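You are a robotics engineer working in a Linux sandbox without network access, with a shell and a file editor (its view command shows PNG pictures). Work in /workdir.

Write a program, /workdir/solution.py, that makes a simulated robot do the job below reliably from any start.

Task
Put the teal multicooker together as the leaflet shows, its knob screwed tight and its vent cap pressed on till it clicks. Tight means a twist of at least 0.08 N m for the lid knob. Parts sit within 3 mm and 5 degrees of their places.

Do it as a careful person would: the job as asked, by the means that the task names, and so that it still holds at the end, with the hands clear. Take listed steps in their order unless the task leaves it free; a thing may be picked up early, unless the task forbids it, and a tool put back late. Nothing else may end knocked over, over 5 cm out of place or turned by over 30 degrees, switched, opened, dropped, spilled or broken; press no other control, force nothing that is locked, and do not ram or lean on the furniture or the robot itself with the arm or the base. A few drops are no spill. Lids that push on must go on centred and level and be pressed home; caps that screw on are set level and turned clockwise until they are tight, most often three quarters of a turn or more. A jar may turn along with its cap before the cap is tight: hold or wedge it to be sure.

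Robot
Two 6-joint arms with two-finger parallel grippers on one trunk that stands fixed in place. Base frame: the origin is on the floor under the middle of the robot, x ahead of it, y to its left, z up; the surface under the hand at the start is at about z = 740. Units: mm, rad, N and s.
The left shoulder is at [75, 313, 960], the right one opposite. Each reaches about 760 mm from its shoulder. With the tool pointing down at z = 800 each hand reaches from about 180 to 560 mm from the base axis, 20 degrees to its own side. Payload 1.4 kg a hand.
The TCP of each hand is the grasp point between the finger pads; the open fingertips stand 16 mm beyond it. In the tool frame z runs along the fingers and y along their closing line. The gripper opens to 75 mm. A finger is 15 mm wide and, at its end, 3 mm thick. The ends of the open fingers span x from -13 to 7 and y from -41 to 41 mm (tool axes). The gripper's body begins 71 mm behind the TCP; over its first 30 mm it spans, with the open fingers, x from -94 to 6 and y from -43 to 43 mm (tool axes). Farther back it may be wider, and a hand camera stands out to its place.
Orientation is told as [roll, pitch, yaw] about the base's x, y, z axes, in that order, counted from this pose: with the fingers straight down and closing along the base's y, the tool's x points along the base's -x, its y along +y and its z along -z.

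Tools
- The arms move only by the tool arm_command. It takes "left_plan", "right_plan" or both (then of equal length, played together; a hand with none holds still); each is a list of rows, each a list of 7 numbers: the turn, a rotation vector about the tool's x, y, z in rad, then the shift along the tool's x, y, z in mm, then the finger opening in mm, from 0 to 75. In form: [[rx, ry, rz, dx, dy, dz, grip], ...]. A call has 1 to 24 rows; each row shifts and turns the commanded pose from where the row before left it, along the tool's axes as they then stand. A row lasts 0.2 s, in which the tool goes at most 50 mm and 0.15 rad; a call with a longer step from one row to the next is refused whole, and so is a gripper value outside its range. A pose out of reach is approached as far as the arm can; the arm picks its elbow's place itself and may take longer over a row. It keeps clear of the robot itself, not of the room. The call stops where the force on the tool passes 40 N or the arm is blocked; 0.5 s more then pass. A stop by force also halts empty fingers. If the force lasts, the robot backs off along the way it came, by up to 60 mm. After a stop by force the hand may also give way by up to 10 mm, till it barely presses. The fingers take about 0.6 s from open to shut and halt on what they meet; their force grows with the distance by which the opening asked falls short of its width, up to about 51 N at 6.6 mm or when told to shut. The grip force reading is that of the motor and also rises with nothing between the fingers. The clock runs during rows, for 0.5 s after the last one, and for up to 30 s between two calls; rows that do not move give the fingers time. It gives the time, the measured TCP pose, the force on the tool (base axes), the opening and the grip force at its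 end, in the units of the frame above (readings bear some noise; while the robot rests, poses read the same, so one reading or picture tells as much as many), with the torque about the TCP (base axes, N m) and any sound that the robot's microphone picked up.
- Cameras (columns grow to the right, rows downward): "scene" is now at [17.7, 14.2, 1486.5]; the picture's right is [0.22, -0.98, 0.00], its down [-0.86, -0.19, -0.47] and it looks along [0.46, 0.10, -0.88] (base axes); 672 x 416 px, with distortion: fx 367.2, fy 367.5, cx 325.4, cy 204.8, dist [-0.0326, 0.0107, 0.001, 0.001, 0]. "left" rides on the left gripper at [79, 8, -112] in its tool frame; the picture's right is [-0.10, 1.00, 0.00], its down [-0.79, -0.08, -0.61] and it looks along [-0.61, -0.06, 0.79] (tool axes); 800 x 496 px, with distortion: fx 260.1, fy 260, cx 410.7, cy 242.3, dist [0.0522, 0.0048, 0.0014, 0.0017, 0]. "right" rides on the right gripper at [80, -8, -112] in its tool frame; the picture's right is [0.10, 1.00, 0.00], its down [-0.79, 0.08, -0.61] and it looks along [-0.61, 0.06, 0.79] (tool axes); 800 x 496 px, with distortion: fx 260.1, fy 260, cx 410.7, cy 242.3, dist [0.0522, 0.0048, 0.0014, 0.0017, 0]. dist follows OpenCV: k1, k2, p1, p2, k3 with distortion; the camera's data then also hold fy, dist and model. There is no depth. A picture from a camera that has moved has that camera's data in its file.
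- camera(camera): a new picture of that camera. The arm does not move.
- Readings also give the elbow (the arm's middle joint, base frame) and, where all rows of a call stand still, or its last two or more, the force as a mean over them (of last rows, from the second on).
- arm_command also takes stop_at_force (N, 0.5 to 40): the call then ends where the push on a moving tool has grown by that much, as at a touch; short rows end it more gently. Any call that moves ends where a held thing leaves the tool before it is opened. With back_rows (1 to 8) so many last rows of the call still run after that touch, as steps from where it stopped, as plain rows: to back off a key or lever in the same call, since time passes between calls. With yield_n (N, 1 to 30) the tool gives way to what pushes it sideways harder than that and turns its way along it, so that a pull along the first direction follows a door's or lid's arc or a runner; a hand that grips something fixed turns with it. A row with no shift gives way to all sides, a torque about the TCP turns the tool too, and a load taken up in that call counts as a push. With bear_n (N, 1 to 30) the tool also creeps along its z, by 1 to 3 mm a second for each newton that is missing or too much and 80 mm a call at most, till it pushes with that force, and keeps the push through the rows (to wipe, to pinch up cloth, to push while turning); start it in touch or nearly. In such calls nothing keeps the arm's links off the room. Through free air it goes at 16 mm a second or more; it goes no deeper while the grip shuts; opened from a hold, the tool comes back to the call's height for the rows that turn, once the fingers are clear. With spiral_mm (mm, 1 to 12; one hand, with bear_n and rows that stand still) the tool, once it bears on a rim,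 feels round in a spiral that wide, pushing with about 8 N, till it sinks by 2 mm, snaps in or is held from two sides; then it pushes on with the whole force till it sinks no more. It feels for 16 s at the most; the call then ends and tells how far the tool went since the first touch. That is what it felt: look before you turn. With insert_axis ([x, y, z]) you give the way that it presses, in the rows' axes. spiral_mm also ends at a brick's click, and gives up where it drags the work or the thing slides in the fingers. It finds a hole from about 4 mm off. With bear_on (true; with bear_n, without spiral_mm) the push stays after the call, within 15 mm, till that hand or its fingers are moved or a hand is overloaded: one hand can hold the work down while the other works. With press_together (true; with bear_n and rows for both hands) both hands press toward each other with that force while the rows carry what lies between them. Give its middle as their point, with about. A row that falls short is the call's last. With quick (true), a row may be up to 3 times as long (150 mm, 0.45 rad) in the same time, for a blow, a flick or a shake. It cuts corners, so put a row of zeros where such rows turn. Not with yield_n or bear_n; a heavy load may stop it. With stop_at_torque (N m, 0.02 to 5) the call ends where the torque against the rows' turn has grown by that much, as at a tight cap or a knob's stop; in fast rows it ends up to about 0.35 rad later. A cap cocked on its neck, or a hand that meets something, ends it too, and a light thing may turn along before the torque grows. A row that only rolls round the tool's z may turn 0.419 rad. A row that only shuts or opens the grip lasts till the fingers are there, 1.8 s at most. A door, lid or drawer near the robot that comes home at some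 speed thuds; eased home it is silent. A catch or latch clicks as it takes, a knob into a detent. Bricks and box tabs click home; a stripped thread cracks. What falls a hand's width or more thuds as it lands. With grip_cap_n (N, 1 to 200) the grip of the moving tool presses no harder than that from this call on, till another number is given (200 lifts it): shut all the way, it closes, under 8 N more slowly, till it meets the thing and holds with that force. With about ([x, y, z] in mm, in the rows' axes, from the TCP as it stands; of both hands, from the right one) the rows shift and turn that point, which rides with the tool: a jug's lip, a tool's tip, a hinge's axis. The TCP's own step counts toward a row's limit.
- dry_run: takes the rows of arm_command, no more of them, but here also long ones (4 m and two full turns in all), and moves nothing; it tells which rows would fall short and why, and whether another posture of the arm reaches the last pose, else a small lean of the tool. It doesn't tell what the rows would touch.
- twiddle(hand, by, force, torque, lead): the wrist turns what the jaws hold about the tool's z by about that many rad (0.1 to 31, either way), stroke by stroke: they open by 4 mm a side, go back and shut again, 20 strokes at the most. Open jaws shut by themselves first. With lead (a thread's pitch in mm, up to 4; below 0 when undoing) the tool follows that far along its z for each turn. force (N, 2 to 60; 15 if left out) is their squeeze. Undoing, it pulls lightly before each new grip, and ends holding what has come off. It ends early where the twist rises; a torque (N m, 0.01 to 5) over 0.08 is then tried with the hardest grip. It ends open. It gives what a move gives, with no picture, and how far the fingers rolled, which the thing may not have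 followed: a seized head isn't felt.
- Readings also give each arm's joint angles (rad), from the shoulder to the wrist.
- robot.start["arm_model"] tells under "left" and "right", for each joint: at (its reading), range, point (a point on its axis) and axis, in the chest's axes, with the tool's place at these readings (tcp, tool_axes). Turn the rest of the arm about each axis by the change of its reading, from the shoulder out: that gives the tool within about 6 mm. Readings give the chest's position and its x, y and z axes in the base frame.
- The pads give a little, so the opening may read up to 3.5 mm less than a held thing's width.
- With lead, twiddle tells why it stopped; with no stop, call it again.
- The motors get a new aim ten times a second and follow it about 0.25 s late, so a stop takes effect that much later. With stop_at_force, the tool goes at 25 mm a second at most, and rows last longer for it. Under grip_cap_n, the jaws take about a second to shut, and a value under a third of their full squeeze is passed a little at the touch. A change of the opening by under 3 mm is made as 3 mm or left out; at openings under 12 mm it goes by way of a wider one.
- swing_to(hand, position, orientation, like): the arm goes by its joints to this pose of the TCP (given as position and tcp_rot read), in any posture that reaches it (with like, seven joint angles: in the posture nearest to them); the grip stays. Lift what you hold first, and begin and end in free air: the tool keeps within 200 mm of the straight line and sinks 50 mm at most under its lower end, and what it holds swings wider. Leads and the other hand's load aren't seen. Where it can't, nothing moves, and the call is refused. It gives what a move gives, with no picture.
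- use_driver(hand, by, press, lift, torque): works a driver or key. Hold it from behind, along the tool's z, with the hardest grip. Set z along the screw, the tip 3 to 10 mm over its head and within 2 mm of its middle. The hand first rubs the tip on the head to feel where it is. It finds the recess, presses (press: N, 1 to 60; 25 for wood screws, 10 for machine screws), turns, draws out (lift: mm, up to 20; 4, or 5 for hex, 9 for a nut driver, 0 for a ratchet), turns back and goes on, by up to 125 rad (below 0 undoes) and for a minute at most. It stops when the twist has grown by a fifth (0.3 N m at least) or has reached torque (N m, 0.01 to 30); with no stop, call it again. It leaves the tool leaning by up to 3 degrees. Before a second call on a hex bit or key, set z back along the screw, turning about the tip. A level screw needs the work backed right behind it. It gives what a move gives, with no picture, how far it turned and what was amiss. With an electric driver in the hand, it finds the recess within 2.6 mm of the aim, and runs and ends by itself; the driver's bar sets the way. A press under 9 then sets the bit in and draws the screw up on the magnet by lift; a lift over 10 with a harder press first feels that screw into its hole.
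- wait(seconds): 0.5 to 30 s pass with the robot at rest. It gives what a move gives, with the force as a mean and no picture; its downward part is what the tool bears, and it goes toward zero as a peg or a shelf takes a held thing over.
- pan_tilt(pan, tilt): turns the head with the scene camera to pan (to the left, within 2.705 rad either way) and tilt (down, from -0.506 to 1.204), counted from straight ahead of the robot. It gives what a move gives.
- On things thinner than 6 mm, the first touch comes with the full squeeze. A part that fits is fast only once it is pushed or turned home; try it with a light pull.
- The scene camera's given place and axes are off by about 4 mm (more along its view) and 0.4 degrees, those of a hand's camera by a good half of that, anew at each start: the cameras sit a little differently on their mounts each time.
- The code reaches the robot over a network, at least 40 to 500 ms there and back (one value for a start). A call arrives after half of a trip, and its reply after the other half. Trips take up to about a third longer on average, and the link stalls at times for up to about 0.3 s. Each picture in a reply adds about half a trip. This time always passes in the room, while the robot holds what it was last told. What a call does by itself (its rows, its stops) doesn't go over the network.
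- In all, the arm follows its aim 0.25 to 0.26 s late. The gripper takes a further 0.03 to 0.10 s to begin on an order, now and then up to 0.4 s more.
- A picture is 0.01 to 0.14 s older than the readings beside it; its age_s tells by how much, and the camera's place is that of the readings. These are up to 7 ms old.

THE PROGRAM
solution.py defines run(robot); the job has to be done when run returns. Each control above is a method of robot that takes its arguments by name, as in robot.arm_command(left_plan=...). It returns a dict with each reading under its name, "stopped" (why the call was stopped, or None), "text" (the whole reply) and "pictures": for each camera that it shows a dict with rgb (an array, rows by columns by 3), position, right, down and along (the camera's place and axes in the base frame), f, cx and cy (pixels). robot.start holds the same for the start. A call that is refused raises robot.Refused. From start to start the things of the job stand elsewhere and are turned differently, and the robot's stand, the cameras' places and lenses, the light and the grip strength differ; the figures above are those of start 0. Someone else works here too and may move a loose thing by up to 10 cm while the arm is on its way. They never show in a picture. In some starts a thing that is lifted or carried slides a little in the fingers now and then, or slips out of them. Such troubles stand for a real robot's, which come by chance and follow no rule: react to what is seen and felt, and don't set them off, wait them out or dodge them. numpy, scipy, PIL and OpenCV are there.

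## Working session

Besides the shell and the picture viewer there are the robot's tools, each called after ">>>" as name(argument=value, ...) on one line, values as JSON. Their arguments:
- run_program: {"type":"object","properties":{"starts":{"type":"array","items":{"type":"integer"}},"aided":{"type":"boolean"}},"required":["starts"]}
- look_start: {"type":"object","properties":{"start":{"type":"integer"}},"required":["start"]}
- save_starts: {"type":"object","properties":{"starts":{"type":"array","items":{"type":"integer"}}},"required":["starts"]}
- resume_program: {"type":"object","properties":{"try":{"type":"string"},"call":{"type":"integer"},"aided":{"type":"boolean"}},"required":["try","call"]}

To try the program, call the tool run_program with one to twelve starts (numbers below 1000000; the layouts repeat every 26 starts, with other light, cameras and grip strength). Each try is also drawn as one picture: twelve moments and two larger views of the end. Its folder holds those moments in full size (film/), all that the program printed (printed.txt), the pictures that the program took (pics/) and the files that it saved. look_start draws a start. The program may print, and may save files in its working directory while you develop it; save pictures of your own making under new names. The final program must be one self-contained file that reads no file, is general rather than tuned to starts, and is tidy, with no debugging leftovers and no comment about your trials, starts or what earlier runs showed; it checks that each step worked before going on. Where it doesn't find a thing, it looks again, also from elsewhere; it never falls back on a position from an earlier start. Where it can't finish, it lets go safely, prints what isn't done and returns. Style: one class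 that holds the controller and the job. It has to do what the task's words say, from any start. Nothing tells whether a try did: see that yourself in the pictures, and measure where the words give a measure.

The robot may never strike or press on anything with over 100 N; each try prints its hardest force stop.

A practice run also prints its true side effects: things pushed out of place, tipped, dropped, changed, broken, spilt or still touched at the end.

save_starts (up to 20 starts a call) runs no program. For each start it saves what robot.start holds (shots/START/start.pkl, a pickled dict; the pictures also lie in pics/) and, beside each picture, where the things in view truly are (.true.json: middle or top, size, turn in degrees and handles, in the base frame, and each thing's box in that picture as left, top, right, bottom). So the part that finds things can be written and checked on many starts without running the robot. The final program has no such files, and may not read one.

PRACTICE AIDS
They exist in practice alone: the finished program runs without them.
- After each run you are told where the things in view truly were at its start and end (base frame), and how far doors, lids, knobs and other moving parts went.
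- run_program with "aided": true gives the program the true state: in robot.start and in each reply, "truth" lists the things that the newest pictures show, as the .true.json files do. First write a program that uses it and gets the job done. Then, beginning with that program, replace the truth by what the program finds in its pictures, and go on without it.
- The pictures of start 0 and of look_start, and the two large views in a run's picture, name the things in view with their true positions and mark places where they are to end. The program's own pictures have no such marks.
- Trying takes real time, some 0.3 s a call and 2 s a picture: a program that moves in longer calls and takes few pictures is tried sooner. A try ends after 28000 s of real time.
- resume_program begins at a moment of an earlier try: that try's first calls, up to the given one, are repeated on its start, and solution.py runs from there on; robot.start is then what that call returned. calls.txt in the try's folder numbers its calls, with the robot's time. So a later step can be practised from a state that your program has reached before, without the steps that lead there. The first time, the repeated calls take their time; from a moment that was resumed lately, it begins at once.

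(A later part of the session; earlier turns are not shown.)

```bash
cd /workdir && cat src/d_plan.py src/e_move.py
```

```text
    # ------------------------------------------------------------ planning

    # Balls (x, y, z, radius) that cover a finger, whose pad is at y = 0, and the rest of the hand.
    FINGER_BALLS = np.array(
        [(x, thick / 2, z, max(thick / 2, 2.5))
         for z, back, thick in ((13.5, -9, 4), (8, -13, 5), (2, -17, 6), (-6, -23, 8), (-16, -32, 11),
                                (-28, -47, 17), (-43, -78, 24), (-58, -90, 26))
         for x in np.linspace(7 - max(thick / 2, 2.5), back + max(thick / 2, 2.5), 3 + (z < -20))])
    HAND_BALLS = np.array(
        [(x, y, -79, 18) for x in (-78, -43, -8) for y in (-30, 0, 30)]
        + [(-44, 0, z, 36) for z in (-110, -140, -170)]
        + [(x, 0, -125, 12) for x in (5, 30, 55)] + [(89, y, -123, 21) for y in (-12, 12)], float)
    TILTS = np.array([-24, -16, -8, 0, 8, 16, 24, 32, 40, 46, 51, 60]) * DEG

    def hand_balls(self, gap):
        finger = self.FINGER_BALLS + [0, gap / 2, 0, 0]
        return np.vstack([finger, finger * [1, -1, 1, 1], self.HAND_BALLS])

    def balls_of(self, arm, joints, gap):
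        """Middles and radii of balls that cover the arm at these joint readings."""
        links, hand = self.true_links(arm, joints), self.hand_balls(gap)
        shares = np.linspace(0, 1, 6)
        groups = [(5, hand[:, :3], hand[:, 3]), (4, [(-35, 0, -5), (-62, 0, -5)], [38, 38]),
                  (2, np.outer(shares, UP) * arm.lengths[1], [58, 48, 36, 32, 32, 42]),
                  (1, np.outer(shares[:-1], UP) * arm.lengths[0], [55, 45, 42, 42, 52])]
        return (np.concatenate([carry(links[..., k, :, :], points) for k, points, _ in groups], -2),
                np.concatenate([radii for _, _, radii in groups]))

    def bodies_but(self, *parts):
        return [(part.shape, part.pose) for part in self.known_parts() if not part.holder and part not in parts]

    @staticmethod
    def gaps_to(bodies, balls, radii):
        """The least gap between each set of balls and the bodies, up to about 60 mm."""
        gaps, radii = np.full(balls.shape[:-1], 60.0), np.broadcast_to(radii, balls.shape[:-1])
        for shape, pose in bodies:
            local = carry(invert(pose), balls)
            near = (norm(local - shape.middle) - radii < shape.size + 60) & (local[..., 2] - radii < shape.height + 60)
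            gaps[near] = np.minimum(gaps[near], distance_to(shape, local[near]) - radii[near])
        return gaps.min(-1)

    def gaps_to_room(self, balls, radii):
        """The least gap to the wall, the counter, the leaflets behind the parts and the robot's own plate."""
        x, y, z = np.moveaxis(balls, -1, 0)
        table = self.bounds
        back = max([table.front + 412] + [pose[0, 3] + 35 for _, pose in self.bodies_but()])
        gaps = [y - table.right + 10, np.maximum(table.left + 25 - y, z - 935), np.maximum(table.left + 80 - y, z - 1200),
                np.maximum(back + 0.15 * (z - TABLE_Z) - x, z - 1020), np.maximum(x - 160, z - 895)]
        return (np.min(gaps, 0) - radii).min(-1)

    @staticmethod
    def strain(arm, joints):
        """The cost of a posture: high near a joint's end or a straight elbow, endless beyond."""
        margin = np.minimum(joints - arm.limits[:, 0], arm.limits[:, 1] - joints)
        margin[..., 2] = np.minimum(margin[..., 2], (joints[..., 2] - arm.zeros[2] - 0.2) / 2.5)
        with np.errstate(invalid="ignore"):
            return np.where(margin.min(-1) > 0.05, 4 * np.exp(-np.maximum(margin, 0) / 0.1).sum(-1), np.inf)

    def grasps_of(self, part):
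        """All ways to hold the part, as arrays over the hand's heading (24 steps) and the kind of hold."""
        grips, sides, tilts = zip(*[(grip, side, tilt) for grip in part.grips
                                    for side in ((-1, 1) if grip.radius else (1,)) for tilt in self.TILTS])
        ahead = np.array([frame((0, side * grip.radius, grip.height), turn((0, -tilt, 0)) @ FINGERS_DOWN) @ frame(-PAD)
                          for grip, side, tilt in zip(grips, sides, tilts)])
        costs = np.array([[grip.cost if heading in grip.headings else np.inf for grip in grips]
                          for heading in range(0, 360, 15)])
        costs += ((np.array(tilts) - 10 * DEG) / (22 * DEG)) ** 2 + np.resize(part.failures, len(tilts))
        return SimpleNamespace(tools=upright((0, 0, 0), np.arange(24) * 15 * DEG)[:, None] @ ahead, grips=grips, costs=costs)

    def costs_at(self, arm, part, pose, rise, bodies, setting=False):
        """For each grasp, the cost of having the hand on the part at this pose and so much above it."""
        grasps = self.grasps_of(part)
        joints = np.array([self.joints_to_reach(arm, shifted(pose, up * UP) @ grasps.tools) for up in (0, rise / 2, rise)])
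        costs = self.strain(arm, joints).max(0)
        costs += np.nan_to_num(0.25 * joints[0, ..., 5] ** 2 + 1.5 * (joints[0, ..., 4] - np.pi / 2) ** 2)
        gaps = np.array([grip.width + 8 if setting else grip.opening for grip in grasps.grips])
        for gap in np.unique(gaps):
            tried = np.isfinite(costs) & (gaps == gap)
            if tried.any():
                balls, radii = self.balls_of(arm, joints[:, tried], gap)
                things = self.gaps_to(bodies, balls, radii).min(0) - (0 if setting else 3)
                room = self.gaps_to_room(balls, radii).min(0)
                floor = (balls[..., 2] - radii - TABLE_Z).min((0, 2))
                blocked = (things < 0) | (floor < 0.5) | (room < -12)
                costs[tried] += np.where(blocked, np.inf, 4 * np.exp(-things / 5) + 4 * np.exp(-room / 10))
        return costs

    def costs_of_arms(self, *arguments, **options):
        return np.array([self.costs_at(arm, *arguments, **options) for arm in self.arms.values()])

    def best_move(self, part, taking, setting, turns, first_turn=0):
        """The cheapest arm, grasp and turn (in steps of 15 degrees) for a move between two tables of costs."""
        taking = np.roll(taking, -first_turn, 1) + self.grasps_of(part).costs
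        total = np.array([taking + np.roll(setting, -steps, 1) for steps in turns])
        turn_index, hand, *grasp = np.unravel_index(total.argmin(), total.shape)
        return SimpleNamespace(cost=total.min(), arm=self.arms[HANDS[hand]], grasp=tuple(grasp),
                               part=part, yaw=turns[turn_index] * 15 * DEG, spot=None)

    @staticmethod
    def turns_of(part):
        return range(0, 24, round(part.period / (15 * DEG)) or 1)

    def seat_of(self, part):
        """Where the part belongs: on the part under it, and as near to the cooker's own axis as that allows."""
        under, cooker = (self.place_of(self.parts[name]) for name in (SEATS[part.name].under, "cooker"))
        seat = carry(under, [SEATS[part.name].place])[0]
        if part.name in ("rack", "basket", "lid"):
            seat[:2] += np.clip((cooker[:2, 3] - seat[:2]) / 2, -0.5, 0.5)
        return upright(seat, yaw_of(cooker))

    def lift_of(self, part):
        """How far the part has to rise to come free."""
        place = self.place_of(part)[:3, 3]
        if part.name in SEATS and place[2] > TABLE_Z + 20 and self.parts[SEATS[part.name].under].pose is not None:
            return max(self.seat_of(part)[2, 3] + SEATS[part.name].entry - place[2], 0) + 18
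        return 22.0

    @staticmethod
    def hover_of(part):
        """How far above its grasp the hand stops to look."""
        return part.shape.height - part.grips[0].height + 40

    def taking_costs(self, part):
        """The costs of taking the part where it is; of a held part, only the present grasp counts."""
        if not part.holder:
            return self.costs_of_arms(part, part.pose, max(self.hover_of(part), self.lift_of(part)), self.bodies_but(part))
        misfit = norm((part.pose @ self.grasps_of(part).tools - np.eye(4))[..., :3, :] * [50, 50, 50, 1]).sum(-1)
        return np.array([np.where((misfit == misfit.min()) & (arm is part.holder), 0, np.inf) for arm in self.arms.values()])

    def crowding(self, part, places):
        """The cost of standing the part at each place: endless where it has no room on the table."""
        points = carry(places, part.shape.corners)
        gaps = np.minimum(self.gaps_to(self.bodies_but(part), points * [1, 1, 0] + (TABLE_Z + 10) * UP, 0.0),
                          self.gaps_to(self.bodies_but(part), points, 0.0))
        edge = points[..., part.shape.corners[:, 2] < 20, 0].min(-1) - self.bounds.front
        inside = np.array([self.overlaps(part, place) for place in places])
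        return np.where((gaps > 12) & (edge > 10) & ~inside, 8 * np.exp(-gaps / 18) + 4 * np.exp(-np.abs(edge) / 15), np.inf)

    RELAY_COST = 7.0

    def plan_relay(self, part, taking, seating):
        """The best move to a place on the table from where the part can be taken anew."""
        spots = upright(list(itertools.product(self.bounds.front + np.arange(40, 300, 35), range(-420, 421, 35), [TABLE_Z])))
        crowding, best = self.crowding(part, spots), SimpleNamespace(cost=np.inf)
        reaches = np.array([norm(spots[:, :2, 3] - arm.base[:2]) for arm in self.arms.values()])
        takers, seaters = (np.isfinite(table).any((1, 2)) for table in (taking, seating))
        far = sum(np.abs(reaches[able] - 340).min(0, initial=1e4) for able in (takers, seaters))
        tried = []
        for index in np.argsort(crowding + far / 40):
            spot = spots[index]
            if len(tried) < 14 and np.isfinite(crowding[index]) and all(norm(spot[:2, 3] - t) > 60 for t in tried):
                tried.append(spot[:2, 3])
                there = self.costs_of_arms(part, spot, self.hover_of(part), self.bodies_but(part))
                for steps in range(round(part.period / (15 * DEG)) or 1):
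                    move = self.best_move(part, taking, there, (np.array(self.turns_of(part)) + steps) % 24)
                    move.cost += self.best_move(part, there, seating, self.turns_of(part), steps).cost
                    move.cost, move.spot = move.cost + crowding[index] + self.RELAY_COST, spot
                    best = min(best, move, key=lambda move: move.cost)
        return best

    def plan(self, part, direct=True):
        """The part's next move: to its seat or, where that is much easier, first to another place on the table."""
        taking = self.taking_costs(part)
        seating = self.costs_of_arms(part, self.seat_of(part), SEATS[part.name].entry + 20, self.bodies_but(part), setting=True)
        move = self.best_move(part, taking, seating + (0 if direct else np.inf), self.turns_of(part))
        if move.cost > seating.min() + 2 * self.RELAY_COST:
            move = min(move, self.plan_relay(part, taking, seating), key=lambda move: move.cost)
        if np.isfinite(move.cost):
            return move
        others = [other for other in self.known_parts() if other.name in SEATS and other is not part and not other.seated]
        for other in others if direct and not part.holder else ():
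            costs = self.costs_of_arms(part, part.pose, self.hover_of(part), self.bodies_but(part, other))
            if np.isfinite(costs + self.grasps_of(part).costs).any() > np.isfinite(taking + self.grasps_of(part).costs).any():
                return self.plan(other, direct=False)
        raise Setback(f"there is no way to move the {part.name}")

    def plan_stroke(self, part, pose, bodies, turns):
        """The arm and grasp that turn the part best, where it is, by one of these turns (in steps of 15 degrees)."""
        costs, moves = self.costs_of_arms(part, pose, 25, bodies), []
        for steps in turns:
            swept = np.mean([np.roll(costs, -step, 1) for step in range(min(steps, 0), max(steps, 0) + 1)], 0)
            moves.append(self.best_move(part, swept + 30 / max(abs(steps), 1), np.zeros_like(costs), [steps]))
        return min(moves, key=lambda move: move.cost)

    def plan_press(self, cap):
        """The arm and grasp that can press the cap down hardest."""
        costs = self.taking_costs(cap)
        for table, arm in zip(costs, self.arms.values()):
            joints = self.joints_to_reach(arm, cap.pose @ self.grasps_of(cap).tools[np.isfinite(table)])
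            table[np.isfinite(table)] += np.maximum(34 - self.hardest_push(arm, joints), 0) / 2 if len(joints) else 0
        return self.best_move(cap, costs, np.zeros_like(costs), [0])

    def ease_at(self, stand, takings):
        """The cost of putting the cup and the paddle into a cooker that stands so."""
        places, cost = {"cooker": stand}, 0.0
        for name, seat in SEATS.items():
            places[name] = places[seat.under] @ frame(seat.place)
        stack = [(SHAPES[name], places[name]) for name in ("cooker", "basket", "lid", "knob", "cap")]
        for name, taking in takings.items():
            part = self.parts[name]
            seating = self.costs_of_arms(part, places[name], SEATS[name].entry + 20, stack, setting=True)
            cost += min(self.best_move(part, taking, seating, self.turns_of(part)).cost,
                        (seating + self.grasps_of(part).costs).min() + 2 * self.RELAY_COST)
        return cost

    def plan_stand(self):
        """The move that brings the cooker to where the arms reach all its seats; None if it stands well."""
        cooker = self.parts["cooker"]
        takings = {name: self.taking_costs(self.parts[name]) for name in ("cup", "paddle")
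                   if self.parts[name].pose is not None}
        taking, pose = self.taking_costs(cooker), self.place_of(cooker)

        def knob_cost(spot):
            return 2 * self.plan_stroke(self.parts["knob"], shifted(spot, KNOB_HEIGHT * UP), [], (-4, -6, -9)).cost

        best = SimpleNamespace(cost=np.inf if cooker.holder else knob_cost(pose) + self.ease_at(pose, takings) - 12, spot=None)
        options = []
        for place in itertools.product(max(self.bounds.front + 105, 330) + np.arange(0, 151, 30), range(-150, 151, 30), [TABLE_Z]):
            crowding = self.crowding(cooker, upright(place, np.arange(24) * 15 * DEG))
            if np.isfinite(crowding).any():
                options.append((knob_cost(upright(place)) + crowding.min() + abs(place[1]) / 100, place, crowding))
        for cost, place, crowding in sorted(options, key=lambda option: option[0])[:8]:
            there = self.costs_of_arms(cooker, upright(place), 22, self.bodies_but(cooker))
            for steps in range(self.random.integers(2), 24, 2):
                move = self.best_move(cooker, taking, there, [steps])
                move.cost, move.spot = move.cost / 2 + cost - crowding.min() + crowding[steps], upright(place)
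                if move.cost < best.cost:
                    move.cost += self.ease_at(upright(place, move.yaw), takings)
                    best = min(best, move, key=lambda move: move.cost)
        return best

    def way_cost(self, arm, path, bodies):
        """The cost of a way through joint readings: its length, its nearness to things, the held part's tilt."""
        joints = along(path, np.linspace(0, 1, 49))
        tools = self.true_links(arm, joints)[:, 5]
        lengths = norm(np.diff(tools[:, :3, 3], axis=0)) + 80 * norm(np.diff(joints, axis=0))
        balls, radii = self.balls_of(arm, joints, max(arm.gap, arm.opening))
        risk = 0.0
        if arm.held:
            places = tools @ arm.held.pose
            tilts = np.arccos(np.minimum(places[:, 2, 2], 1))
            risk += ((tilts.max() - max(tilts[0], tilts[-1])) / (15 * DEG)) ** 2
            balls = np.concatenate([balls, carry(places, arm.held.shape.corners[::2])], 1)
            radii = np.r_[radii, np.zeros(balls.shape[1] - len(radii))]
        gaps = np.minimum.reduce([self.gaps_to(bodies, balls, radii), self.gaps_to_room(balls, radii) + 10,
                                  (balls[..., 2] - radii - TABLE_Z).min(1)])
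        risk += lengths @ np.exp((22 - gaps[1:]) / 8) / 30 + 20 * max(0, min(gaps[0], gaps[-1], 15) - 2 - gaps.min())
        return lengths.sum() / 100 + risk, risk

    def route(self, arm, goal):
        """Joint waypoints to the goal, by way of a point over each end, that keep clear of everything."""
        bodies, ends = self.bodies_but(), np.array([arm.joints, goal])
        tools, offsets, best = self.true_links(arm, ends)[:, 5], np.zeros((2, 3)), ends
        cost, risk = self.way_cost(arm, ends, bodies)
        for attempt in range(240):
            if risk < 0.3 + attempt / 40 and (attempt >= 25 or best is ends):
                break
            fresh = self.random.uniform([-60, -60, 0], [60, 60, 260], (2, 3)) * self.random.uniform(0, 1.2, (2, 1))
            changed = offsets + self.random.normal(0, [25, 25, 40], (2, 3))
            tried = np.where(self.random.random((2, 1)) < 0.3, offsets, changed if attempt % 2 else fresh)
            vias = self.joints_to_reach(arm, frame(tried) @ tools)
            vias[:, 3:] = np.clip(vias[:, 3:], arm.limits[3:, 0] + 0.1, arm.limits[3:, 1] - 0.1)
            if np.isfinite(self.strain(arm, vias)).all():
                path = np.vstack([ends[0], vias, ends[1]])
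                new_cost, new_risk = self.way_cost(arm, path, bodies)
                if new_cost < cost:
                    cost, risk, offsets, best = new_cost, new_risk, tried, path
        return best[1:]

    # -------------------------------------------------------------- moving
    # arm.aim is the command in joint angles. It runs ahead of the readings by what the arm's push
    # needs, and by a bias that is learnt from each free move's miss.

    STIFFNESS = np.array([80e3, 80e3, 80e3, 10e3, 10e3, 10e3])
    PARKED = np.array([0.0, -0.35, 1.25, 1.1, np.pi / 2, 0.0])

    def call(self, control, **arguments):
        reply = getattr(self.robot, control)(**arguments)
        self.heard += reply.get("heard") or ""
        for arm in self.arms.values():
            self.take_readings(arm, reply)
        return reply

    def command(self, arm, steps):
        """Runs rows of steps, and checks that the hand still has its part. False if they were cut short."""
        reply = self.call("arm_command", **{arm.hand + "_plan": [[*map(float, step), float(arm.opening)] for step in steps]})
        complete = not reply["stopped"] and "out of reach" not in reply["text"]
        if not complete:
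            arm.aim, arm.bias, arm.push = arm.joints, np.zeros(6), max(arm.push, 0.0)
        if arm.held and not arm.opening and (arm.gap < arm.width / 2 or "left the tool" in str(reply["stopped"])):
            self.lose(arm)
        return complete

    def lose(self, arm):
        part, arm.push, arm.bias = arm.held, 0.0, np.zeros(6)
        part.pose = part.holder = arm.held = None
        self.searched = False
        raise Setback(f"the {part.name} slipped out of the fingers")

    def send(self, arm, aims, pace):
        """Leads the command through joint angles, at about so many mm a row. False if it was cut short."""
        corners = np.vstack([arm.aim, aims])
        fine = along(corners, np.linspace(0, 1, 12 * len(corners) - 11))
        steps = self.steps_between(arm, fine)
        gone = np.r_[0, np.cumsum(np.maximum(norm(steps[:, 3:]), 330 * norm(steps[:, :3])) + 1e-9)]
        time = np.linspace(0, 1, int(gone[-1] / pace) + 2)
        eased = time - 0.55 * np.sin(2 * np.pi * time) / (2 * np.pi)
        steps = self.steps_between(arm, along(fine, np.interp(eased * gone[-1], gone, np.linspace(0, 1, len(fine)))))
        arm.aim = corners[-1]
        return all(self.command(arm, steps[first:first + 24]) for first in range(0, len(steps), 24))

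    def steps_between(self, arm, joints):
        poses = self.links_at(arm, joints)[:, 5]
        steps = invert(poses[:-1]) @ poses[1:]
        return np.c_[turn_of(steps[:, :3, :3]), steps[:, :3, 3]]

    def working_point(self, arm):
        """The point of the tool's frame that has to be put exactly: the held part's foot, or the pads."""
        return arm.held.pose[:3, 3] if arm.held else PAD

    def give(self, arm, joints):
        """How far the joints give way to each newton that bears down on the working point."""
        nudged = joints[..., None, :] + 1e-3 * np.vstack([np.zeros(6), np.eye(6)])
        heights = carry(self.links_at(arm, nudged)[..., 5, :, :], [self.working_point(arm)])[..., 0, 2]
        return (heights[..., 1:] - heights[..., :1]) / 1e-3 / self.STIFFNESS

    def hardest_push(self, arm, joints):
        """The most that the arm can bear down with before its command is too far ahead of it."""
        sag = self.links_at(arm, joints + self.give(arm, joints))[..., 5, :3, :] - self.links_at(arm, joints)[..., 5, :3, :]
        return np.minimum(105 / norm(sag[..., 3]), 0.48 / norm(norm(sag[..., :3])))

    def drive(self, arm, path, pace=28.0, learn=True):
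        """Moves through joint readings, allowing for friction and load."""
        path = np.atleast_2d(path)
        if not np.isfinite(path).all():
            raise Setback("a pose is out of reach")
        arrived = self.send(arm, path + arm.bias + arm.push * self.give(arm, path), pace)
        if arrived and learn:
            arm.bias = arm.bias + 0.6 * np.clip(path[-1] - arm.joints, -0.04, 0.04)
        return arrived

    def slide(self, arm, tool, pace=12.0, learn=True):
        """Moves the TCP straight to a true pose."""
        start = self.tool(arm)
        count = int(norm(tool[:3, 3] - start[:3, 3]) / 25 + norm(turn_of(start[:3, :3].T @ tool[:3, :3])) / 0.2) + 1
        poses = np.array([between(start, tool, (k + 1) / count) for k in range(count)])
        return self.drive(arm, self.joints_to_reach(arm, poses), pace, learn)

    def miss(self, arm, tool):
        """How far the working point lies from where it would be with the TCP at this pose."""
        point = [self.working_point(arm)]
        return (carry(self.tool(arm), point) - carry(tool, point))[0]

    def settle(self, arm, tool, within, tries=6):
        """Corrects the pose till the working point is within so many mm sideways."""
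        for attempt in range(tries):
            miss = self.miss(arm, tool)
            twisted = norm(turn_of(self.tool(arm)[:3, :3].T @ tool[:3, :3]))
            if norm(miss[:2]) < within * (1 + 0.1 * attempt) and abs(miss[2]) < 1.0 + within and twisted < 0.02:
                return
            if attempt >= 2 and norm(miss) > 12 or not self.slide(arm, tool):
                raise Setback(f"the {arm.hand} hand is held up")

    def travel(self, arm, joints):
        """Moves through free air to these joint readings, with the other arm out of the way."""
        if not np.isfinite(joints).all():
            raise Setback("a pose is out of reach")
        for other in self.arms.values():
            if other is not arm:
                self.park(other)
        arrived = self.drive(arm, self.route(arm, joints), 20.0 if arm.held else 28.0)
        if not arrived or norm(self.miss(arm, self.true_links(arm, joints)[5])) > 30:
            raise Setback(f"the {arm.hand} arm was stopped on its way")

    def park(self, arm):
        """Lifts the arm out of the way and out of the scene camera's sight."""
        if np.abs(arm.joints - self.PARKED).max() > 0.1:
            self.drive(arm, self.route(arm, self.PARKED) if self.bounds else self.PARKED)

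    def set_fingers(self, arm, opening):
        arm.opening = opening
        self.command(arm, np.zeros((2, 6)))

    def look(self, camera, *wanted):
        """Takes a picture and measures the parts in it. view.shares tells how well each was seen."""
        view = self.make_view(camera, self.robot.camera(camera=camera)["pictures"][camera])
        if view.arm and not view.arm.held and np.trace(self.cover[np.ix_(*[view.arm.rows[12:15]] * 2)]) > 1.5:
            self.measure_fingers(view)
        view.shares = self.measure_all(view, {part.name for part in wanted})
        return view
```

```bash
cd /workdir && cat src/f_job.py; cat dev/rec.py dev/dbg.py dev/p10.py
```

```text
    # -------------------------------------------------- taking and setting

    LOOKOUTS = [(heading, reach) for reach in (440, 330) for heading in (0, 35, -25)]

    def missing(self):
        return [part for part in self.parts.values() if part.pose is None and not part.merged]

    def forget(self, part):
        part.pose, self.searched = None, False

    def survey(self, *needed):
        """Looks over the table from the head and, for parts that it misses, from the hands."""
        for arm in self.arms.values():
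            self.park(arm)
        view = self.look("scene")
        for name, share in view.shares.items():
            if share is not None and share < 0.4 and not self.parts[name].seated:
                self.forget(self.parts[name])
        self.find_parts(view)
        for (heading, reach), (arm, inward) in itertools.product(self.LOOKOUTS, zip(self.arms.values(), (-1, 1))):
            if not self.missing() or self.searched and all(part.pose is not None for part in needed):
                break
            lookout = upright(arm.base * [1, 1, 0], inward * heading * DEG) @ frame(
                (reach, 0, TABLE_Z + 290), turn((0, -20 * DEG, 0)) @ FINGERS_DOWN)
            if not arm.held:
                self.travel(arm, self.joints_to_reach(arm, lookout))
                self.find_parts(self.look(arm.hand))
        self.searched = True
        for part in needed:
            if part.pose is None:
                raise Setback(f"the {part.name} can't be found")

    def grasp(self, move, hover=None):
        """Closes the fingers on the part. False if it turns out to stand otherwise than was planned for."""
        if not np.isfinite(move.cost):
            raise Setback(f"no hand reaches the {move.part.name}")
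        part, arm, grasps = move.part, move.arm, self.grasps_of(move.part)
        grip, grasp, planned = grasps.grips[move.grasp[1]], grasps.tools[move.grasp], part.pose
        rises = [hover, 0.0] if hover else [self.hover_of(part), self.hover_of(part) - 24, 0.0]
        arm.opening = grip.opening
        self.travel(arm, self.joints_to_reach(arm, shifted(planned @ grasp, rises[0] * UP)))
        for rise in rises:
            if rise < rises[0]:
                self.settle(arm, shifted(part.pose @ grasp, rise * UP), 1.5)
            view = self.look(arm.hand, part)
            for other in (part, self.parts["lid"]) if part.seated else (part,):
                if not other.aimed:
                    self.measure_yaw(view, other)
            share = view.shares[part.name]
            if (share or 0) < self.FOUND and (rise or share is not None):
                if not part.seated:
                    self.forget(part)
                raise Setback(f"the {part.name} isn't where it was")
            if abs(wrap(yaw_of(part.pose) - yaw_of(planned))) > 12 * DEG:
                self.back_off(arm, rises[0] - rise)
                return False
        self.settle(arm, part.pose @ grasp, 1.0)
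        self.grip(arm, part, grip)
        return True

    def take(self, move):
        """Grasps the part and lifts it. False if that has to be planned anew."""
        part, arm = move.part, move.arm
        if part.holder:
            return True
        if not self.grasp(move):
            return False
        arm.push, part.seated = WEIGHTS.get(part.name, 0.0), False
        self.settle(arm, shifted(self.tool(arm), self.lift_of(part) * UP), 3.0, 3)
        self.watch(arm)
        return True

    def back_off(self, arm, height):
        """Lifts the hand straight up, as far as the arm reaches."""
        path = self.joints_to_reach(arm, frame(np.outer(np.linspace(0, height, 5), UP)) @ self.tool(arm))
        self.drive(arm, path[np.isfinite(path).all(1)], 12.0)

    def grip(self, arm, part, grip):
        self.set_fingers(arm, 0)
        if not grip.width - 4 < arm.gap < grip.width + 3 or arm.gap < 1:
            self.set_fingers(arm, grip.opening)
            self.loosen(part, 4.0)
            raise Setback(f"the grasp on the {part.name} missed")
        self.hand_over(part, arm)
        arm.width = arm.gap
        across = np.r_[part.pose[1, :3], 0, 0, 0]
        self.cover[np.ix_(part.rows, part.rows)] += np.outer(across, across)
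        self.loosen(part, 0.3, tilt=0.5 * DEG, yaw=3 * DEG, rise=0.3)
        self.watch(arm)

    def watch(self, arm, *others):
        """Measures anew how the part sits in the hand."""
        return self.look(arm.hand, arm.held, *others)

    def tool_for(self, arm, pose):
        """The TCP's pose that has the held part at this pose; a round part keeps its turn."""
        part = arm.held
        yaw = wrap(yaw_of(self.place_of(part)) - yaw_of(pose))
        yaw = round(yaw / part.period) * part.period if part.period else yaw
        return pose @ upright((0, 0, 0), yaw) @ invert(part.pose)

    def height_over(self, part, place):
        """How far the highest side of the part's foot stands over a place."""
        foot = part.shape.corners[part.shape.corners[:, 2] < part.shape.corners[:, 2].min() + 1] * [1, 1, 0]
        return carry(self.place_of(part), foot)[:, 2].max() - place[2, 3]

    def lower(self, arm, place, height, step, learn=False):
        """Lowers the held part in steps, on the line over its place, to this height or till it is held up."""
        wanted = self.place_of(arm.held)[2, 3] - place[2, 3]
        while height < wanted > self.height_over(arm.held, place) - 8:
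            wanted = max(wanted - step, height)
            self.slide(arm, self.tool_for(arm, shifted(place, wanted * UP)), 6.0, learn)

    def carry_to(self, move, place):
        """Carries the held part to a place, turned as the move has it."""
        self.travel(move.arm, self.joints_to_reach(move.arm, place @ upright((0, 0, 0), move.yaw) @ invert(move.part.pose)))
        self.allow(move.part, 4 * self.slack_of(move.part))

    def stand_down(self, move):
        """Stands the held part on the table."""
        arm, spot = move.arm, move.spot @ upright((0, 0, 0), move.yaw)
        self.carry_to(move, shifted(move.spot, 20 * UP))
        self.watch(arm)
        self.settle(arm, self.tool_for(arm, shifted(spot, 8 * UP)), 3.0)
        self.lower(arm, spot, -6.0, 4.0)
        self.release(arm)
        move.part.pose = upright((*move.part.pose[:2, 3], TABLE_Z), yaw_of(move.part.pose))
        self.put(move.part, move.part.pose, 4.0, yaw=3 * DEG)
        self.back_off(arm, self.hover_of(move.part) - 10)
        self.look(arm.hand, move.part)

    def insert(self, move):
        """Brings the held part into the rim or onto the pin that takes it; where it is held up, tries beside."""
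        part, arm, seat, cooker = move.part, move.arm, SEATS[move.part.name], self.parts["cooker"]
        around = (cooker, self.parts[seat.under])
        outward = 0.12 * (self.seat_of(part) - cooker.pose)[:3, 3] * [1, 1, 0]
        self.carry_to(move, shifted(self.seat_of(part), outward + (seat.entry + 20) * UP))
        shares = self.watch(arm, *around).shares
        if max(shares[other.name] or 0 for other in around) < 0.45:
            raise Setback(f"the {seat.under} isn't where it was")
        for attempt in range(8):
            aside = 0.7 * np.sqrt(max(attempt - 1, 0)) * np.array([np.cos(2.4 * attempt), np.sin(2.4 * attempt), 0])
            arm.push = WEIGHTS.get(part.name, 0.0)
            self.settle(arm, self.tool_for(arm, shifted(self.seat_of(part), aside + (seat.entry + 8) * UP)), 2.0)
            self.watch(arm, *around)
            if self.enter(arm, shifted(self.seat_of(part), aside)):
                part.proud = seat.proud
                self.leave_seated(arm)
                return
        part.failures += 3 * (np.abs(self.TILTS - self.TILTS[move.grasp[1] % len(self.TILTS)]) < 12 * DEG)
        self.back_off(arm, self.lift_of(part))
        self.stand_down(self.plan(part, direct=False))
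        raise Setback(f"the {part.name} didn't go in")

    def enter(self, arm, place):
        """Lowers the held part from over its seat. False where it is held up on the way."""
        part, seat = arm.held, SEATS[arm.held.name]
        self.lower(arm, place, seat.entry + 3, 3.0, learn=True)
        self.settle(arm, self.tool_for(arm, shifted(place, (seat.entry + 2.5) * UP)), 0.6, 9)
        inside = max(seat.entry - 7, 2.5)
        self.lower(arm, place, inside, 10.0)
        if self.height_over(part, place) > seat.entry - 3.5:
            self.bear_down(arm, self.tool_for(arm, shifted(place, inside * UP)), 2.0)
        if self.height_over(part, place) > seat.entry - 2.5:
            return False
        arm.push = 0.0
        if part.name in ("rack", "basket"):
            self.lower(arm, place, 4.0, 20.0, learn=True)
            self.settle(arm, self.tool_for(arm, shifted(place, 3 * UP)), 1.0, 4)
        self.lower(arm, place, seat.proud - 5, 15.0)
        if self.height_over(part, place) > seat.proud + 1.5:
            self.bear_down(arm, self.tool_for(arm, shifted(place, (seat.proud - 5) * UP)), 2.5)
        self.bear_down(arm, self.tool(arm), 0.0)
        self.watch(arm, self.parts["cooker"])
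        return self.height_over(part, self.seat_of(part)) < seat.proud + 3

    def release(self, arm):
        """Eases the arm's push and opens the fingers."""
        if arm.push:
            self.bear_down(arm, self.tool(arm), 0.0)
        self.set_fingers(arm, max(arm.width + 13, 18))
        self.hand_over(arm.held, None)

    def leave_seated(self, arm, rise=None):
        """Lets go of the part on its seat, and checks from above that it stays there."""
        part, seat = arm.held, SEATS[arm.held.name]
        self.release(arm)
        self.loosen(self.parts[seat.under], 0.5 * (seat.under != "cooker"))
        self.loosen(part, 1.0, tilt=3 * DEG, yaw=1.5 * DEG, rise=3.0)
        self.rest(part)
        part.seated = True
        self.back_off(arm, rise or self.hover_of(part) - 10)
        view = self.look(arm.hand, self.parts["cooker"], self.parts[seat.under], part)
        self.check_seat(view, part)
        return view

    def check_seat(self, view, part):
        """Makes sure that no pose off its seat fits the part's picture clearly better."""
        if view.shares[part.name] is not None and view.shares[part.name] < 0.7:
            spread = np.diag([4, 4, 6, 7 * DEG, 7 * DEG, 3 * DEG * bool(part.period)]) ** 2
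            fit = self.best_fit(view, part, self.cover_in_view(view, part)[1] + spread, 4)
            if fit and fit.share > max(0.6, view.shares[part.name] + 0.15):
                self.put(part, fit.pose, 2.0, tilt=2 * DEG, yaw=2 * DEG, rise=2.0)
                if tilt_of(fit.pose) > 3 * DEG or fit.pose[2, 3] - self.seat_of(part)[2, 3] > SEATS[part.name].proud + 2.5:
                    part.seated = False
                    raise Setback(f"the {part.name} isn't down in its place")
            elif view.shares[part.name] < 0.3:
                part.seated = False
                self.forget(part)
                raise Setback(f"the {part.name} didn't stay in its place")

    def bear_down(self, arm, tool, force):
        """Pushes the held part down with this force, the TCP being at about this pose."""
        arm.push = -force
        return self.slide(arm, tool, 8.0, learn=False)

    # ------------------------------------------------------------- the job
    # Each step is repeated till it returns True.

    def stand_cooker(self):
        """Stands the cooker where the arms reach all its seats."""
        cooker = self.parts["cooker"]
        self.survey(cooker)
        move = self.plan_stand()
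        if move.spot is not None:
            if not self.take(move):
                return False
            self.stand_down(move)
        return True

    def install(self, part):
        """Makes the next move that brings the part to its seat."""
        self.survey(self.parts["cooker"], part)
        if not part.seated:
            move = self.plan(part)
            if self.take(move):
                self.heard = ""
                self.insert(move) if move.spot is None else self.stand_down(move)
        return part.seated

    def press_cap(self):
        """Presses the cap down, harder and harder, till it clicks."""
        cap = self.parts["cap"]
        if not cap.seated:
            self.install(cap)
            return False
        move = self.plan_press(cap)
        if not self.clicked() and self.grasp(move, hover=25):
            arm, tool = move.arm, self.tool(move.arm)
            for force in np.arange(4, min(self.hardest_push(arm, arm.joints), 34), 2.5):
                if self.clicked() or not self.bear_down(arm, tool, force):
                    break
            self.bear_down(arm, tool, 0.0)
            self.leave_seated(arm)
        if self.clicked():
            self.merge(cap)
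        return cap.merged

    def merge(self, part):
        part.pose, part.merged, self.parts["lid"].shape = None, True, LID_WITH[part.name]

    def clicked(self):
        return "snap" in self.heard or "click" in self.heard

    KNOB_PUSH = 12.0

    def screw_knob(self):
        """Gives the knob a stroke. It is tight once the lid goes along, though that is pressed hard on its seat."""
        knob, lid = self.parts["knob"], self.parts["lid"]
        if not knob.seated:
            self.install(knob)
            return False
        longest = min(round(24 * knob.proud / KNOB_PITCH) + 3, 11)
        move = self.plan_stroke(knob, upright(knob.pose[:3, 3], yaw_of(knob.pose)), self.bodies_but(knob),
                                range(-longest, -2))
        if not self.grasp(move, hover=25):
            return False
        arm, before, was_seen = move.arm, yaw_of(lid.pose), lid.aimed
        place = upright(self.place_of(knob)[:3, 3], yaw_of(self.place_of(knob)))
        self.bear_down(arm, self.tool(arm), self.KNOB_PUSH)
        tools = place @ upright((0, 0, 0), np.linspace(0, move.yaw, 16)) @ invert(knob.pose)
        if not self.drive(arm, self.joints_to_reach(arm, tools), 22.0, learn=False):
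            raise Setback("the stroke on the knob was stopped")
        self.log("TURNED %.0f" % (move.yaw / DEG), "lag", (self.joints_to_reach(arm, tools[-1]) - arm.joints) * 1000, self.robot.log[-1][2][arm.hand + "_torque"], self.heard)
        lid.aimed, knob.proud = False, max(knob.proud + KNOB_PITCH * move.yaw / (2 * np.pi), 0)
        self.measure_yaw(self.leave_seated(arm, 25), lid)
        down = knob.pose[2, 3] - self.seat_of(knob)[2, 3] < 2
        if was_seen and lid.aimed and down and wrap(yaw_of(lid.pose) - before) < -12 * DEG:
            self.merge(knob)
            lid.grips = LID_BY_KNOB
        return knob.merged

    def square_lid(self):
        """Eases the lid up by its knob and sets it centred, with its vent to the round holder."""
        lid, basket, cooker = (self.parts[name] for name in ("lid", "basket", "cooker"))

        def offset(part):
            return (part.pose - cooker.pose)[:3, 3] * [1, 1, 0]

        angle = wrap(yaw_of(cooker.pose) - yaw_of(lid.pose))
        if lid.aimed and norm(offset(lid)) + VENT_X * abs(angle) < self.lid_play and norm(offset(basket)) < 2.6:
            return True
        self.lid_play = min(self.lid_play + 0.25, 2.8)
        steps = int(np.clip(round(angle / (15 * DEG)), -11, 11))
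        move = self.plan_stroke(lid, lid.pose, self.bodies_but(lid), {steps, int(steps / 2) or steps})
        if not self.grasp(move, hover=25):
            return False
        arm, start = move.arm, self.place_of(lid)
        angle = wrap(yaw_of(cooker.pose) - yaw_of(start))
        angle = angle if abs(angle - move.yaw) < 12 * DEG else move.yaw
        middle = self.seat_of(lid)[:3, 3] * UP + cooker.pose[:3, 3] * [1, 1, 0] - 0.3 * offset(basket)
        arm.push = WEIGHTS["lid"]
        for share in np.linspace(0, 1, int(abs(angle) / (40 * DEG)) + 2):
            tool = upright(middle + 2.5 * UP, yaw_of(start) + share * angle) @ invert(lid.pose)
            self.slide(arm, tool)
        self.settle(arm, tool, 0.6)
        self.bear_down(arm, shifted(tool, -5.5 * UP), 0.0)
        self.leave_seated(arm)
        return False

    def steps(self):
        """The job's steps in the leaflet's order, each with the words for it."""
        yield "standing the cooker within reach", self.stand_cooker
        for name in SEATS:
            yield f"putting the {name} in its place", partial(self.install, self.parts[name])
            if name == "cap":
                yield "pressing the cap on", self.press_cap
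            if name == "knob":
                yield "screwing the knob tight", self.screw_knob
                yield "setting the lid straight", self.square_lid

    def recover(self):
        """Lifts the hands out of whatever they are in, and doubts what was learnt about the arms."""
        for arm in self.arms.values():
            if np.abs(arm.joints - self.PARKED).max() > 0.1:
                arm.bias = np.zeros(6)
                if arm.held and arm.held.seated:
                    self.release(arm)
                arm.push = WEIGHTS.get(arm.held.name, 0.0) if arm.held else 0.0
                self.back_off(arm, self.lift_of(arm.held) if arm.held else 30)
                self.cover[arm.rows[:12], arm.rows[:12]] += (0.2 * self.ARM_ERRORS[:12]) ** 2

    def complete(self, step):
        """Repeats a step till it is done. False if that takes too many rounds or setbacks."""
        setbacks = 0
        for _ in range(24):
            try:
                if step():
                    return True
            except Setback as setback:
                print(f"Setback: {setback}.")
                setbacks += 1
                self.recover()
                if setbacks > 5:
                    break
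        return False

    def empty_hands(self):
        """Stands what a hand still holds on the table, and lifts both arms away."""
        for arm in self.arms.values():
            if arm.held:
                taking = self.taking_costs(arm.held)
                move = self.plan_relay(arm.held, taking, np.zeros_like(taking))
                if not np.isfinite(move.cost):
                    raise Setback(f"there is no room for the {arm.held.name}")
                self.stand_down(move)
            self.park(arm)
        return True

    def run(self):
        for hand in HANDS:
            self.measure_fingers(self.make_view(hand, self.robot.start["pictures"][hand]))
        self.call("pan_tilt", pan=0.05, tilt=1.0)
        steps = list(self.steps())
        while steps and self.complete(steps[0][1]):
            steps.pop(0)
        self.complete(self.empty_hands)
        print("Not done: " + ", ".join(words for words, _ in steps) + "." if steps else "The multicooker is together.")


# ---- development hooks
import pickle, sys, traceback
np.set_printoptions(precision=1, suppress=True, linewidth=220)


class Recorder:
    def __init__(self, robot):
        self.robot, self.Refused = robot, robot.Refused
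        self.start = robot.start
        self.log = [("start", {}, self.slim(robot.start))]

    def slim(self, reply):
        r = dict(reply)
        r["pictures"] = {k: {a: b for a, b in v.items() if a != "rgb"} for k, v in r.get("pictures", {}).items()}
        return r

    def __getattr__(self, name):
        def call(**kw):
            reply = getattr(self.robot, name)(**kw)
            self.log.append((name, kw, self.slim(reply)))
            return reply
        return call

    def save(self):
        pickle.dump(self.log, open("log.pkl", "wb"))


NAMES={'mini multicooker':'cooker','inner pot':'pot','steam rack':'rack','steamer basket':'basket','steel lid':'lid','drip cup':'cup','rice paddle':'paddle','vent cap':'cap','lid knob':'knob'}
import time as _time
def instrument(A, rec, pics=True):
    out = open("trace.txt", "w")
    def log(*a): print("%3d" % (len(rec.log) - 1), *a, file=out, flush=True)
    A.log = log; A.T = {}; A.views = []
    def wrapm(name, after=None, before=None):
        f = getattr(A, name)
        def g(*a, **k):
            if before: before(*a, **k)
            r = f(*a, **k)
            if after: after(r, *a, **k)
            return r
        setattr(A, name, g)
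    def rel(p):
        if p.name not in SEATS or A.parts[SEATS[p.name][0]].pose is None: return ""
        P = A.place_of(p); d = P[:3, 3] - A.seat_of(p)[:3, 3]
        if norm(d[:2]) > 30: return ""
        return "off %s tilt %.1f yaw %.1f" % (d, tilt_of(P) / DEG, wrap(yaw_of(P) - yaw_of(A.seat_of(p)), p.period) / DEG if p.period else 0)
    A.rel = rel
    def looked(v, cam, *w):
        T = {NAMES[t["name"]]: t for t in rec.log[-1][2].get("truth", []) if t["name"] in NAMES} if not isinstance(rec.log[-1][2].get("truth"), dict) else {}
        A.T.update(T); o = ""
        for p in {p.name: p for p in w}.values():
            if p.pose is None: continue
            P = A.place_of(p); o += " | %s %s %s" % (p.name, P[:3, 3], rel(p))
            if p.holder: o += " inhand %s %s" % (p.pose[:3, 3], turn_of(p.pose[:3, :3] @ A.h0.T) / DEG)
            if p.name in T:
                t = T[p.name]; m = carry(P, [p.shape.middle])[0]
                o += " ERR %s ttilt %s" % (m - t["centre"], t.get("tilt")) + (" dyaw %.0f" % (wrap(yaw_of(P) - t["yaw"] * DEG, p.period) / DEG) if p.period else "")
        log("look", cam, " ".join("%s%.2f" % (n[:3], x) for n, x in v.shares.items() if x), o)
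        if pics:
            im = np.clip(v.rgb[:, :, ::-1] * 0.85, 0, 255).astype(np.uint8)
            im = cv2.resize(im, None, fx=2, fy=2, interpolation=cv2.INTER_CUBIC)
            for p in A.known_parts():
                if p in w or v.shares.get(p.name):
                    e = A.edges_of(v, p, A.place_of(p))
                    if len(e.points):
                        for u, t in zip(A.pixels(v, carry(invert(A.eye_of(v)) @ A.place_of(p), e.points)), e.trust):
                            cv2.circle(im, tuple(((u + .5) * 2 - .5).round().astype(int)), 1, (255, 0, 255) if t > .9 else (0, 255, 0), -1)
            cv2.imwrite("o%03d.jpg" % (len(rec.log) - 1), im)
    def dump(*a, **k):
        st = {k: v for k, v in vars(A).items() if k in ("bounds", "gains", "arms", "parts", "errors", "cover")}
        pickle.dump(st, open("s%03d.pkl" % len(rec.log), "wb"))
    wrapm("look", looked, dump)
    def handed(r, part, holder):
        if holder: A.h0 = part.pose[:3, :3].copy()
    wrapm("hand_over", handed)
    def slid(r, arm, tool, *a, **k):
        log("  slide", arm.hand[0], "miss", A.miss(arm, tool), "bias", (arm.bias * 1000).round().astype(int), "push", arm.push, rel(arm.held) if arm.held else "", "" if r else "STOPPED")
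    wrapm("slide", slid)
    def called(r, control, **k):
        lines = [l for l in r["text"].split("\n") if not any(x in l for x in ("_position", "_tcp_rot", "_wrist_force", "_torque", "_finger_gap", "_grasp_force", "_joint angles", "_elbow", "chest", "head pan", "time:", "joints allow", "mean force", "stops so far"))]
        if any(lines) or r["stopped"]: log("  TEXT", r["stopped"], lines)
    wrapm("call", called)
    def taking(move):
        part = move.part; log("TAKE", part.name, move.arm.hand, "cost %.1f" % move.cost, "heading", move.grasp[0] * 15, "kind", move.grasp[1] // len(A.TILTS), "tilt %.0f" % (A.TILTS[move.grasp[1] % len(A.TILTS)] / DEG), "spot", None if move.spot is None else move.spot[:2, 3], "yaw %.0f" % (move.yaw / DEG), "t %.0f" % _time.process_time())
    wrapm("grasp", None, lambda m, **k: taking(m))
    wrapm("insert", None, lambda m: log("INSERT", m.part.name)); wrapm("stand_down", None, lambda m: log("STAND", m.part.name)); wrapm("recover", None, lambda: log("RECOVER", sys.exc_info()[1])); wrapm("release", None, lambda *a: log("LETGO"))
    wrapm("adopt", lambda r, v, p, f: log("FOUND", v.camera, p.name, p.pose[:3, 3], "tilt %.0f share %.2f" % (tilt_of(p.pose) / DEG, f.share), A.T.get(p.name, {}).get("centre")))
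    wrapm("forget", None, lambda p: log("FORGET", p.name))
    wrapm("set_fingers", lambda r, arm, o: log("  fingers", o, arm.gap))
    wrapm("travel", lambda r, arm, q: log("  travel", arm.hand, q * 100, "bias", arm.bias * 1000))


def run(robot):
    rec = Recorder(robot)
    A = Assembler(rec); instrument(A, rec)
    try:
        A.run()
    finally:
        rec.save()
```

```bash
cd /workdir && cat dev/show.py dev/load.py dev/ed.py dev/ts.sh dev/tr.sh; python3 dev/show.py 016_start5 cup 5 413 416 418 424
```

```text
"""show.py run part zoom look... : status overlays, before (the filter's prior) and after each look"""
exec(open('/workdir/dev/load.py').read())
f='/workdir/runs/'+sys.argv[1]; log=loadlog(f); ims=[]; name=sys.argv[2]; s=int(sys.argv[3])
for i in map(int,sys.argv[4:]):
    A,v=at(f,i,log); p=A.parts[name]; P0=A.place_of(p)
    sh=A.measure_all(v,[name]); print(i,'share',sh[name] and round(sh[name],2),'change',twist_of(invert(P0)@A.place_of(p))*[1,1,1,57,57,57])
    ims.append(cv2.resize(status(A,v,p,None,s),None,fx=.6,fy=.6,interpolation=cv2.INTER_AREA))
sheet(ims,min(3,len(ims)))
import sys,glob,json,pickle,os,time
os.environ['OMP_NUM_THREADS']='1';os.environ['OPENBLAS_NUM_THREADS']='1'
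exec(''.join(open(f).read() for f in sorted(glob.glob('/workdir/src/[a-y]_*.py'))))
np.set_printoptions(precision=1,suppress=True,linewidth=200)
NAMES={'mini multicooker':'cooker','inner pot':'pot','steam rack':'rack','steamer basket':'basket','steel lid':'lid','drip cup':'cup','rice paddle':'paddle','vent cap':'cap','lid knob':'knob'}
def truth(s):
    W={}
    for c in ['scene','left','right']:
        for t in json.load(open(f'/workdir/shots/{s%26}/pics/000_{c}.true.json'))['things']:
            if t['name'] in NAMES:
                n=NAMES[t['name']]; W[n]=upright((*t['centre'][:2],740),t['yaw']*DEG)@frame((0,2.5*(n=='cooker'),0))
    return W
def start(s): return pickle.load(open(f'/workdir/shots/{s}/start.pkl','rb'))
def loadpic(path):
    c=json.load(open(path+'.json')); c['rgb']=cv2.imread(path+'.png')[:,:,::-1].copy(); return c
def overlay(A,view,s=2,raw=None):
    im=cv2.resize(np.clip(view.rgb[:,:,::-1],0,255).astype(np.uint8),None,fx=s,fy=s,interpolation=cv2.INTER_CUBIC)
    for p in A.known_parts():
        e=A.edges_of(view,p,A.place_of(p))
        if len(e.points):
            for u,t in zip(A.pixels(view,carry(invert(A.eye_of(view))@A.place_of(p),e.points)),e.trust):
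                cv2.circle(im,tuple(((u+.5)*s-.5).round().astype(int)),1,(255,0,255) if t>.9 else (0,255,0),-1)
    return im
def loadlog(folder):
    log=pickle.load(open(folder+'/log.pkl','rb'))
    files={c:iter(sorted(glob.glob(f'{folder}/pics/*_{c}.png'),key=lambda f:int(os.path.basename(f).split('_')[0]))) for c in ('scene','left','right')}
    for i,(name,kw,r) in enumerate(log):
        for c,p in r['pictures'].items():
            f=next(files[c],None)
            if f: p['rgb']=cv2.imread(f)[:,:,::-1].copy(); p['file']=f
    return log
def sheet(ims,cols,path='/workdir/v.png'):
    ims=list(ims)
    while len(ims)%cols: ims.append(np.zeros_like(ims[0]))
    cv2.imwrite(path,np.vstack([np.hstack(ims[i:i+cols]) for i in range(0,len(ims),cols)]))
def at(folder,i,log=None):
    """The Assembler just before look number i, and that picture."""
    log=log or loadlog(folder)
    A=Assembler(SimpleNamespace(start=log[0][2])); vars(A).update(pickle.load(open('%s/s%03d.pkl'%(folder,i),'rb')))
    for q in A.parts.values(): q.shape=SHAPES[q.name] if q.name!='lid' or not A.parts['cap'].merged else LID_WITH['knob' if A.parts['knob'].merged else 'cap']
    cam=log[i][1]['camera']; v=A.make_view(cam,log[i][2]['pictures'][cam]); v.shares={}; return A,v
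def scatter(x,y,xl,yl,title,size=(300,220),col=None):
    W,H=size; im=np.full((H,W,3),255,np.uint8)
    P=lambda a,b:(int((a-xl[0])/(xl[1]-xl[0])*W),int(H-(b-yl[0])/(yl[1]-yl[0])*H))
    for g in range(int(yl[0])//5*5,int(yl[1])+1,5): cv2.line(im,P(xl[0],g),P(xl[1],g),(220,220,220) if g else (120,120,120))
    cv2.line(im,P(0,yl[0]),P(0,yl[1]),(120,120,120))
    for k,(a,b) in enumerate(zip(x,y)): cv2.circle(im,P(a,b),2,(200,60,0) if col is None else col[k],-1)
    cv2.putText(im,title,(3,14),0,0.45,(0,0,0)); cv2.rectangle(im,(0,0),(W-1,H-1),(0,0,0)); return im
def status(A,v,p,pose=None,s=2,crop=True):
    """Overlay: green found, red missed, yellow weak; a tick shows the offset x4."""
    pose=A.place_of(p) if pose is None else pose
    e=A.edges_of(v,p,pose); px,n,_=A.projected(v,e,invert(A.eye_of(v))@pose); off,sure=A.nearest_edges(v,e,px,n,3.5)
    im=cv2.resize(np.clip(v.rgb[:,:,::-1]*0.85,0,255).astype(np.uint8),None,fx=s,fy=s,interpolation=cv2.INTER_CUBIC)
    U=lambda u:tuple(((u+.5)*s-.5).round().astype(int))
    for u,m,o,su in zip(px,n,off,sure):
        c=(0,255,255) if su<0.5 else (0,255,0) if abs(o)<1.1 else (0,0,255)
        cv2.circle(im,U(u),2,c,-1)
        if su>=0.5: cv2.line(im,U(u),U(u+3*o*m),c,1)
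    if crop:
        c=((px.min(0)+px.max(0))/2*s).astype(int); W,H=800,620; x=int(np.clip(c[0]-W/2,0,im.shape[1]-W)); y=int(np.clip(c[1]-H/2,0,im.shape[0]-H)); im=im[y:y+H,x:x+W]
    return im
def sub(path, old, new, count=1):
    path='/workdir/src/'+path if '/' not in path else path
    s=open(path).read()
    assert old in s, (path, old[:70])
    open(path,'w').write(s.replace(old,new,count))
def cut(path, first, last, new):
    """Replaces from the text `first` up to (not including) the text `last` (None: the end)."""
    path='/workdir/src/'+path if '/' not in path else path
    s=open(path).read(); a=s.index(first); b=len(s) if last is None else s.index(last,a+1)
    open(path,'w').write(s[:a]+new+s[b:])
#!/bin/bash
# ts.sh folder from to width: trace without the shares of other parts
/workdir/dev/tr.sh $1 $2 $3 999 | python3 -c "
import sys,re
for l in sys.stdin:
    l=l.rstrip()
    if ' look ' in l:
        w=[x[:3] for x in re.findall(r'\| (\w+)',l)]
        l=re.sub(r'\b([a-z]{3})(\d\.\d\d) ?',lambda m:m.group(0) if m.group(1) in w else '',l)
        l=re.sub(r'\| (\w+) \[[^]]*\]',r'|\1',l).replace('look ','')
    l=l.replace(' yaw 0.0','').replace('slide ','').replace('ttilt','tt').replace('tilt','t').replace('inhand','ih')
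    print(l[:${4:-200}])"
#!/bin/bash
# tr.sh folder from to : compact trace
awk -v a=$2 -v b=$3 '$1>=a && $1<=b' /workdir/runs/$1/trace.txt | sed -E 's/ +/ /g; s/\[ /[/g; s/ \]/]/g; s/\. / /g; s/\.\]/]/g; s/ bias \[[^]]*\]//; s/ push 0.0//' | cut -c1-${4:-200}
413 share 0.8 change [-0.5  0.2  0.   0.   0.   0.2]
416 share 0.62 change [ 0.3  0.2  0.   0.   0.  -0.1]
418 share 0.69 change [ 0.1  0.2  0.   0.   0.  -0.1]
424 share 0.72 change [ 3.8 -0.8 -0.1  0.6 -2.9  0.6]
```

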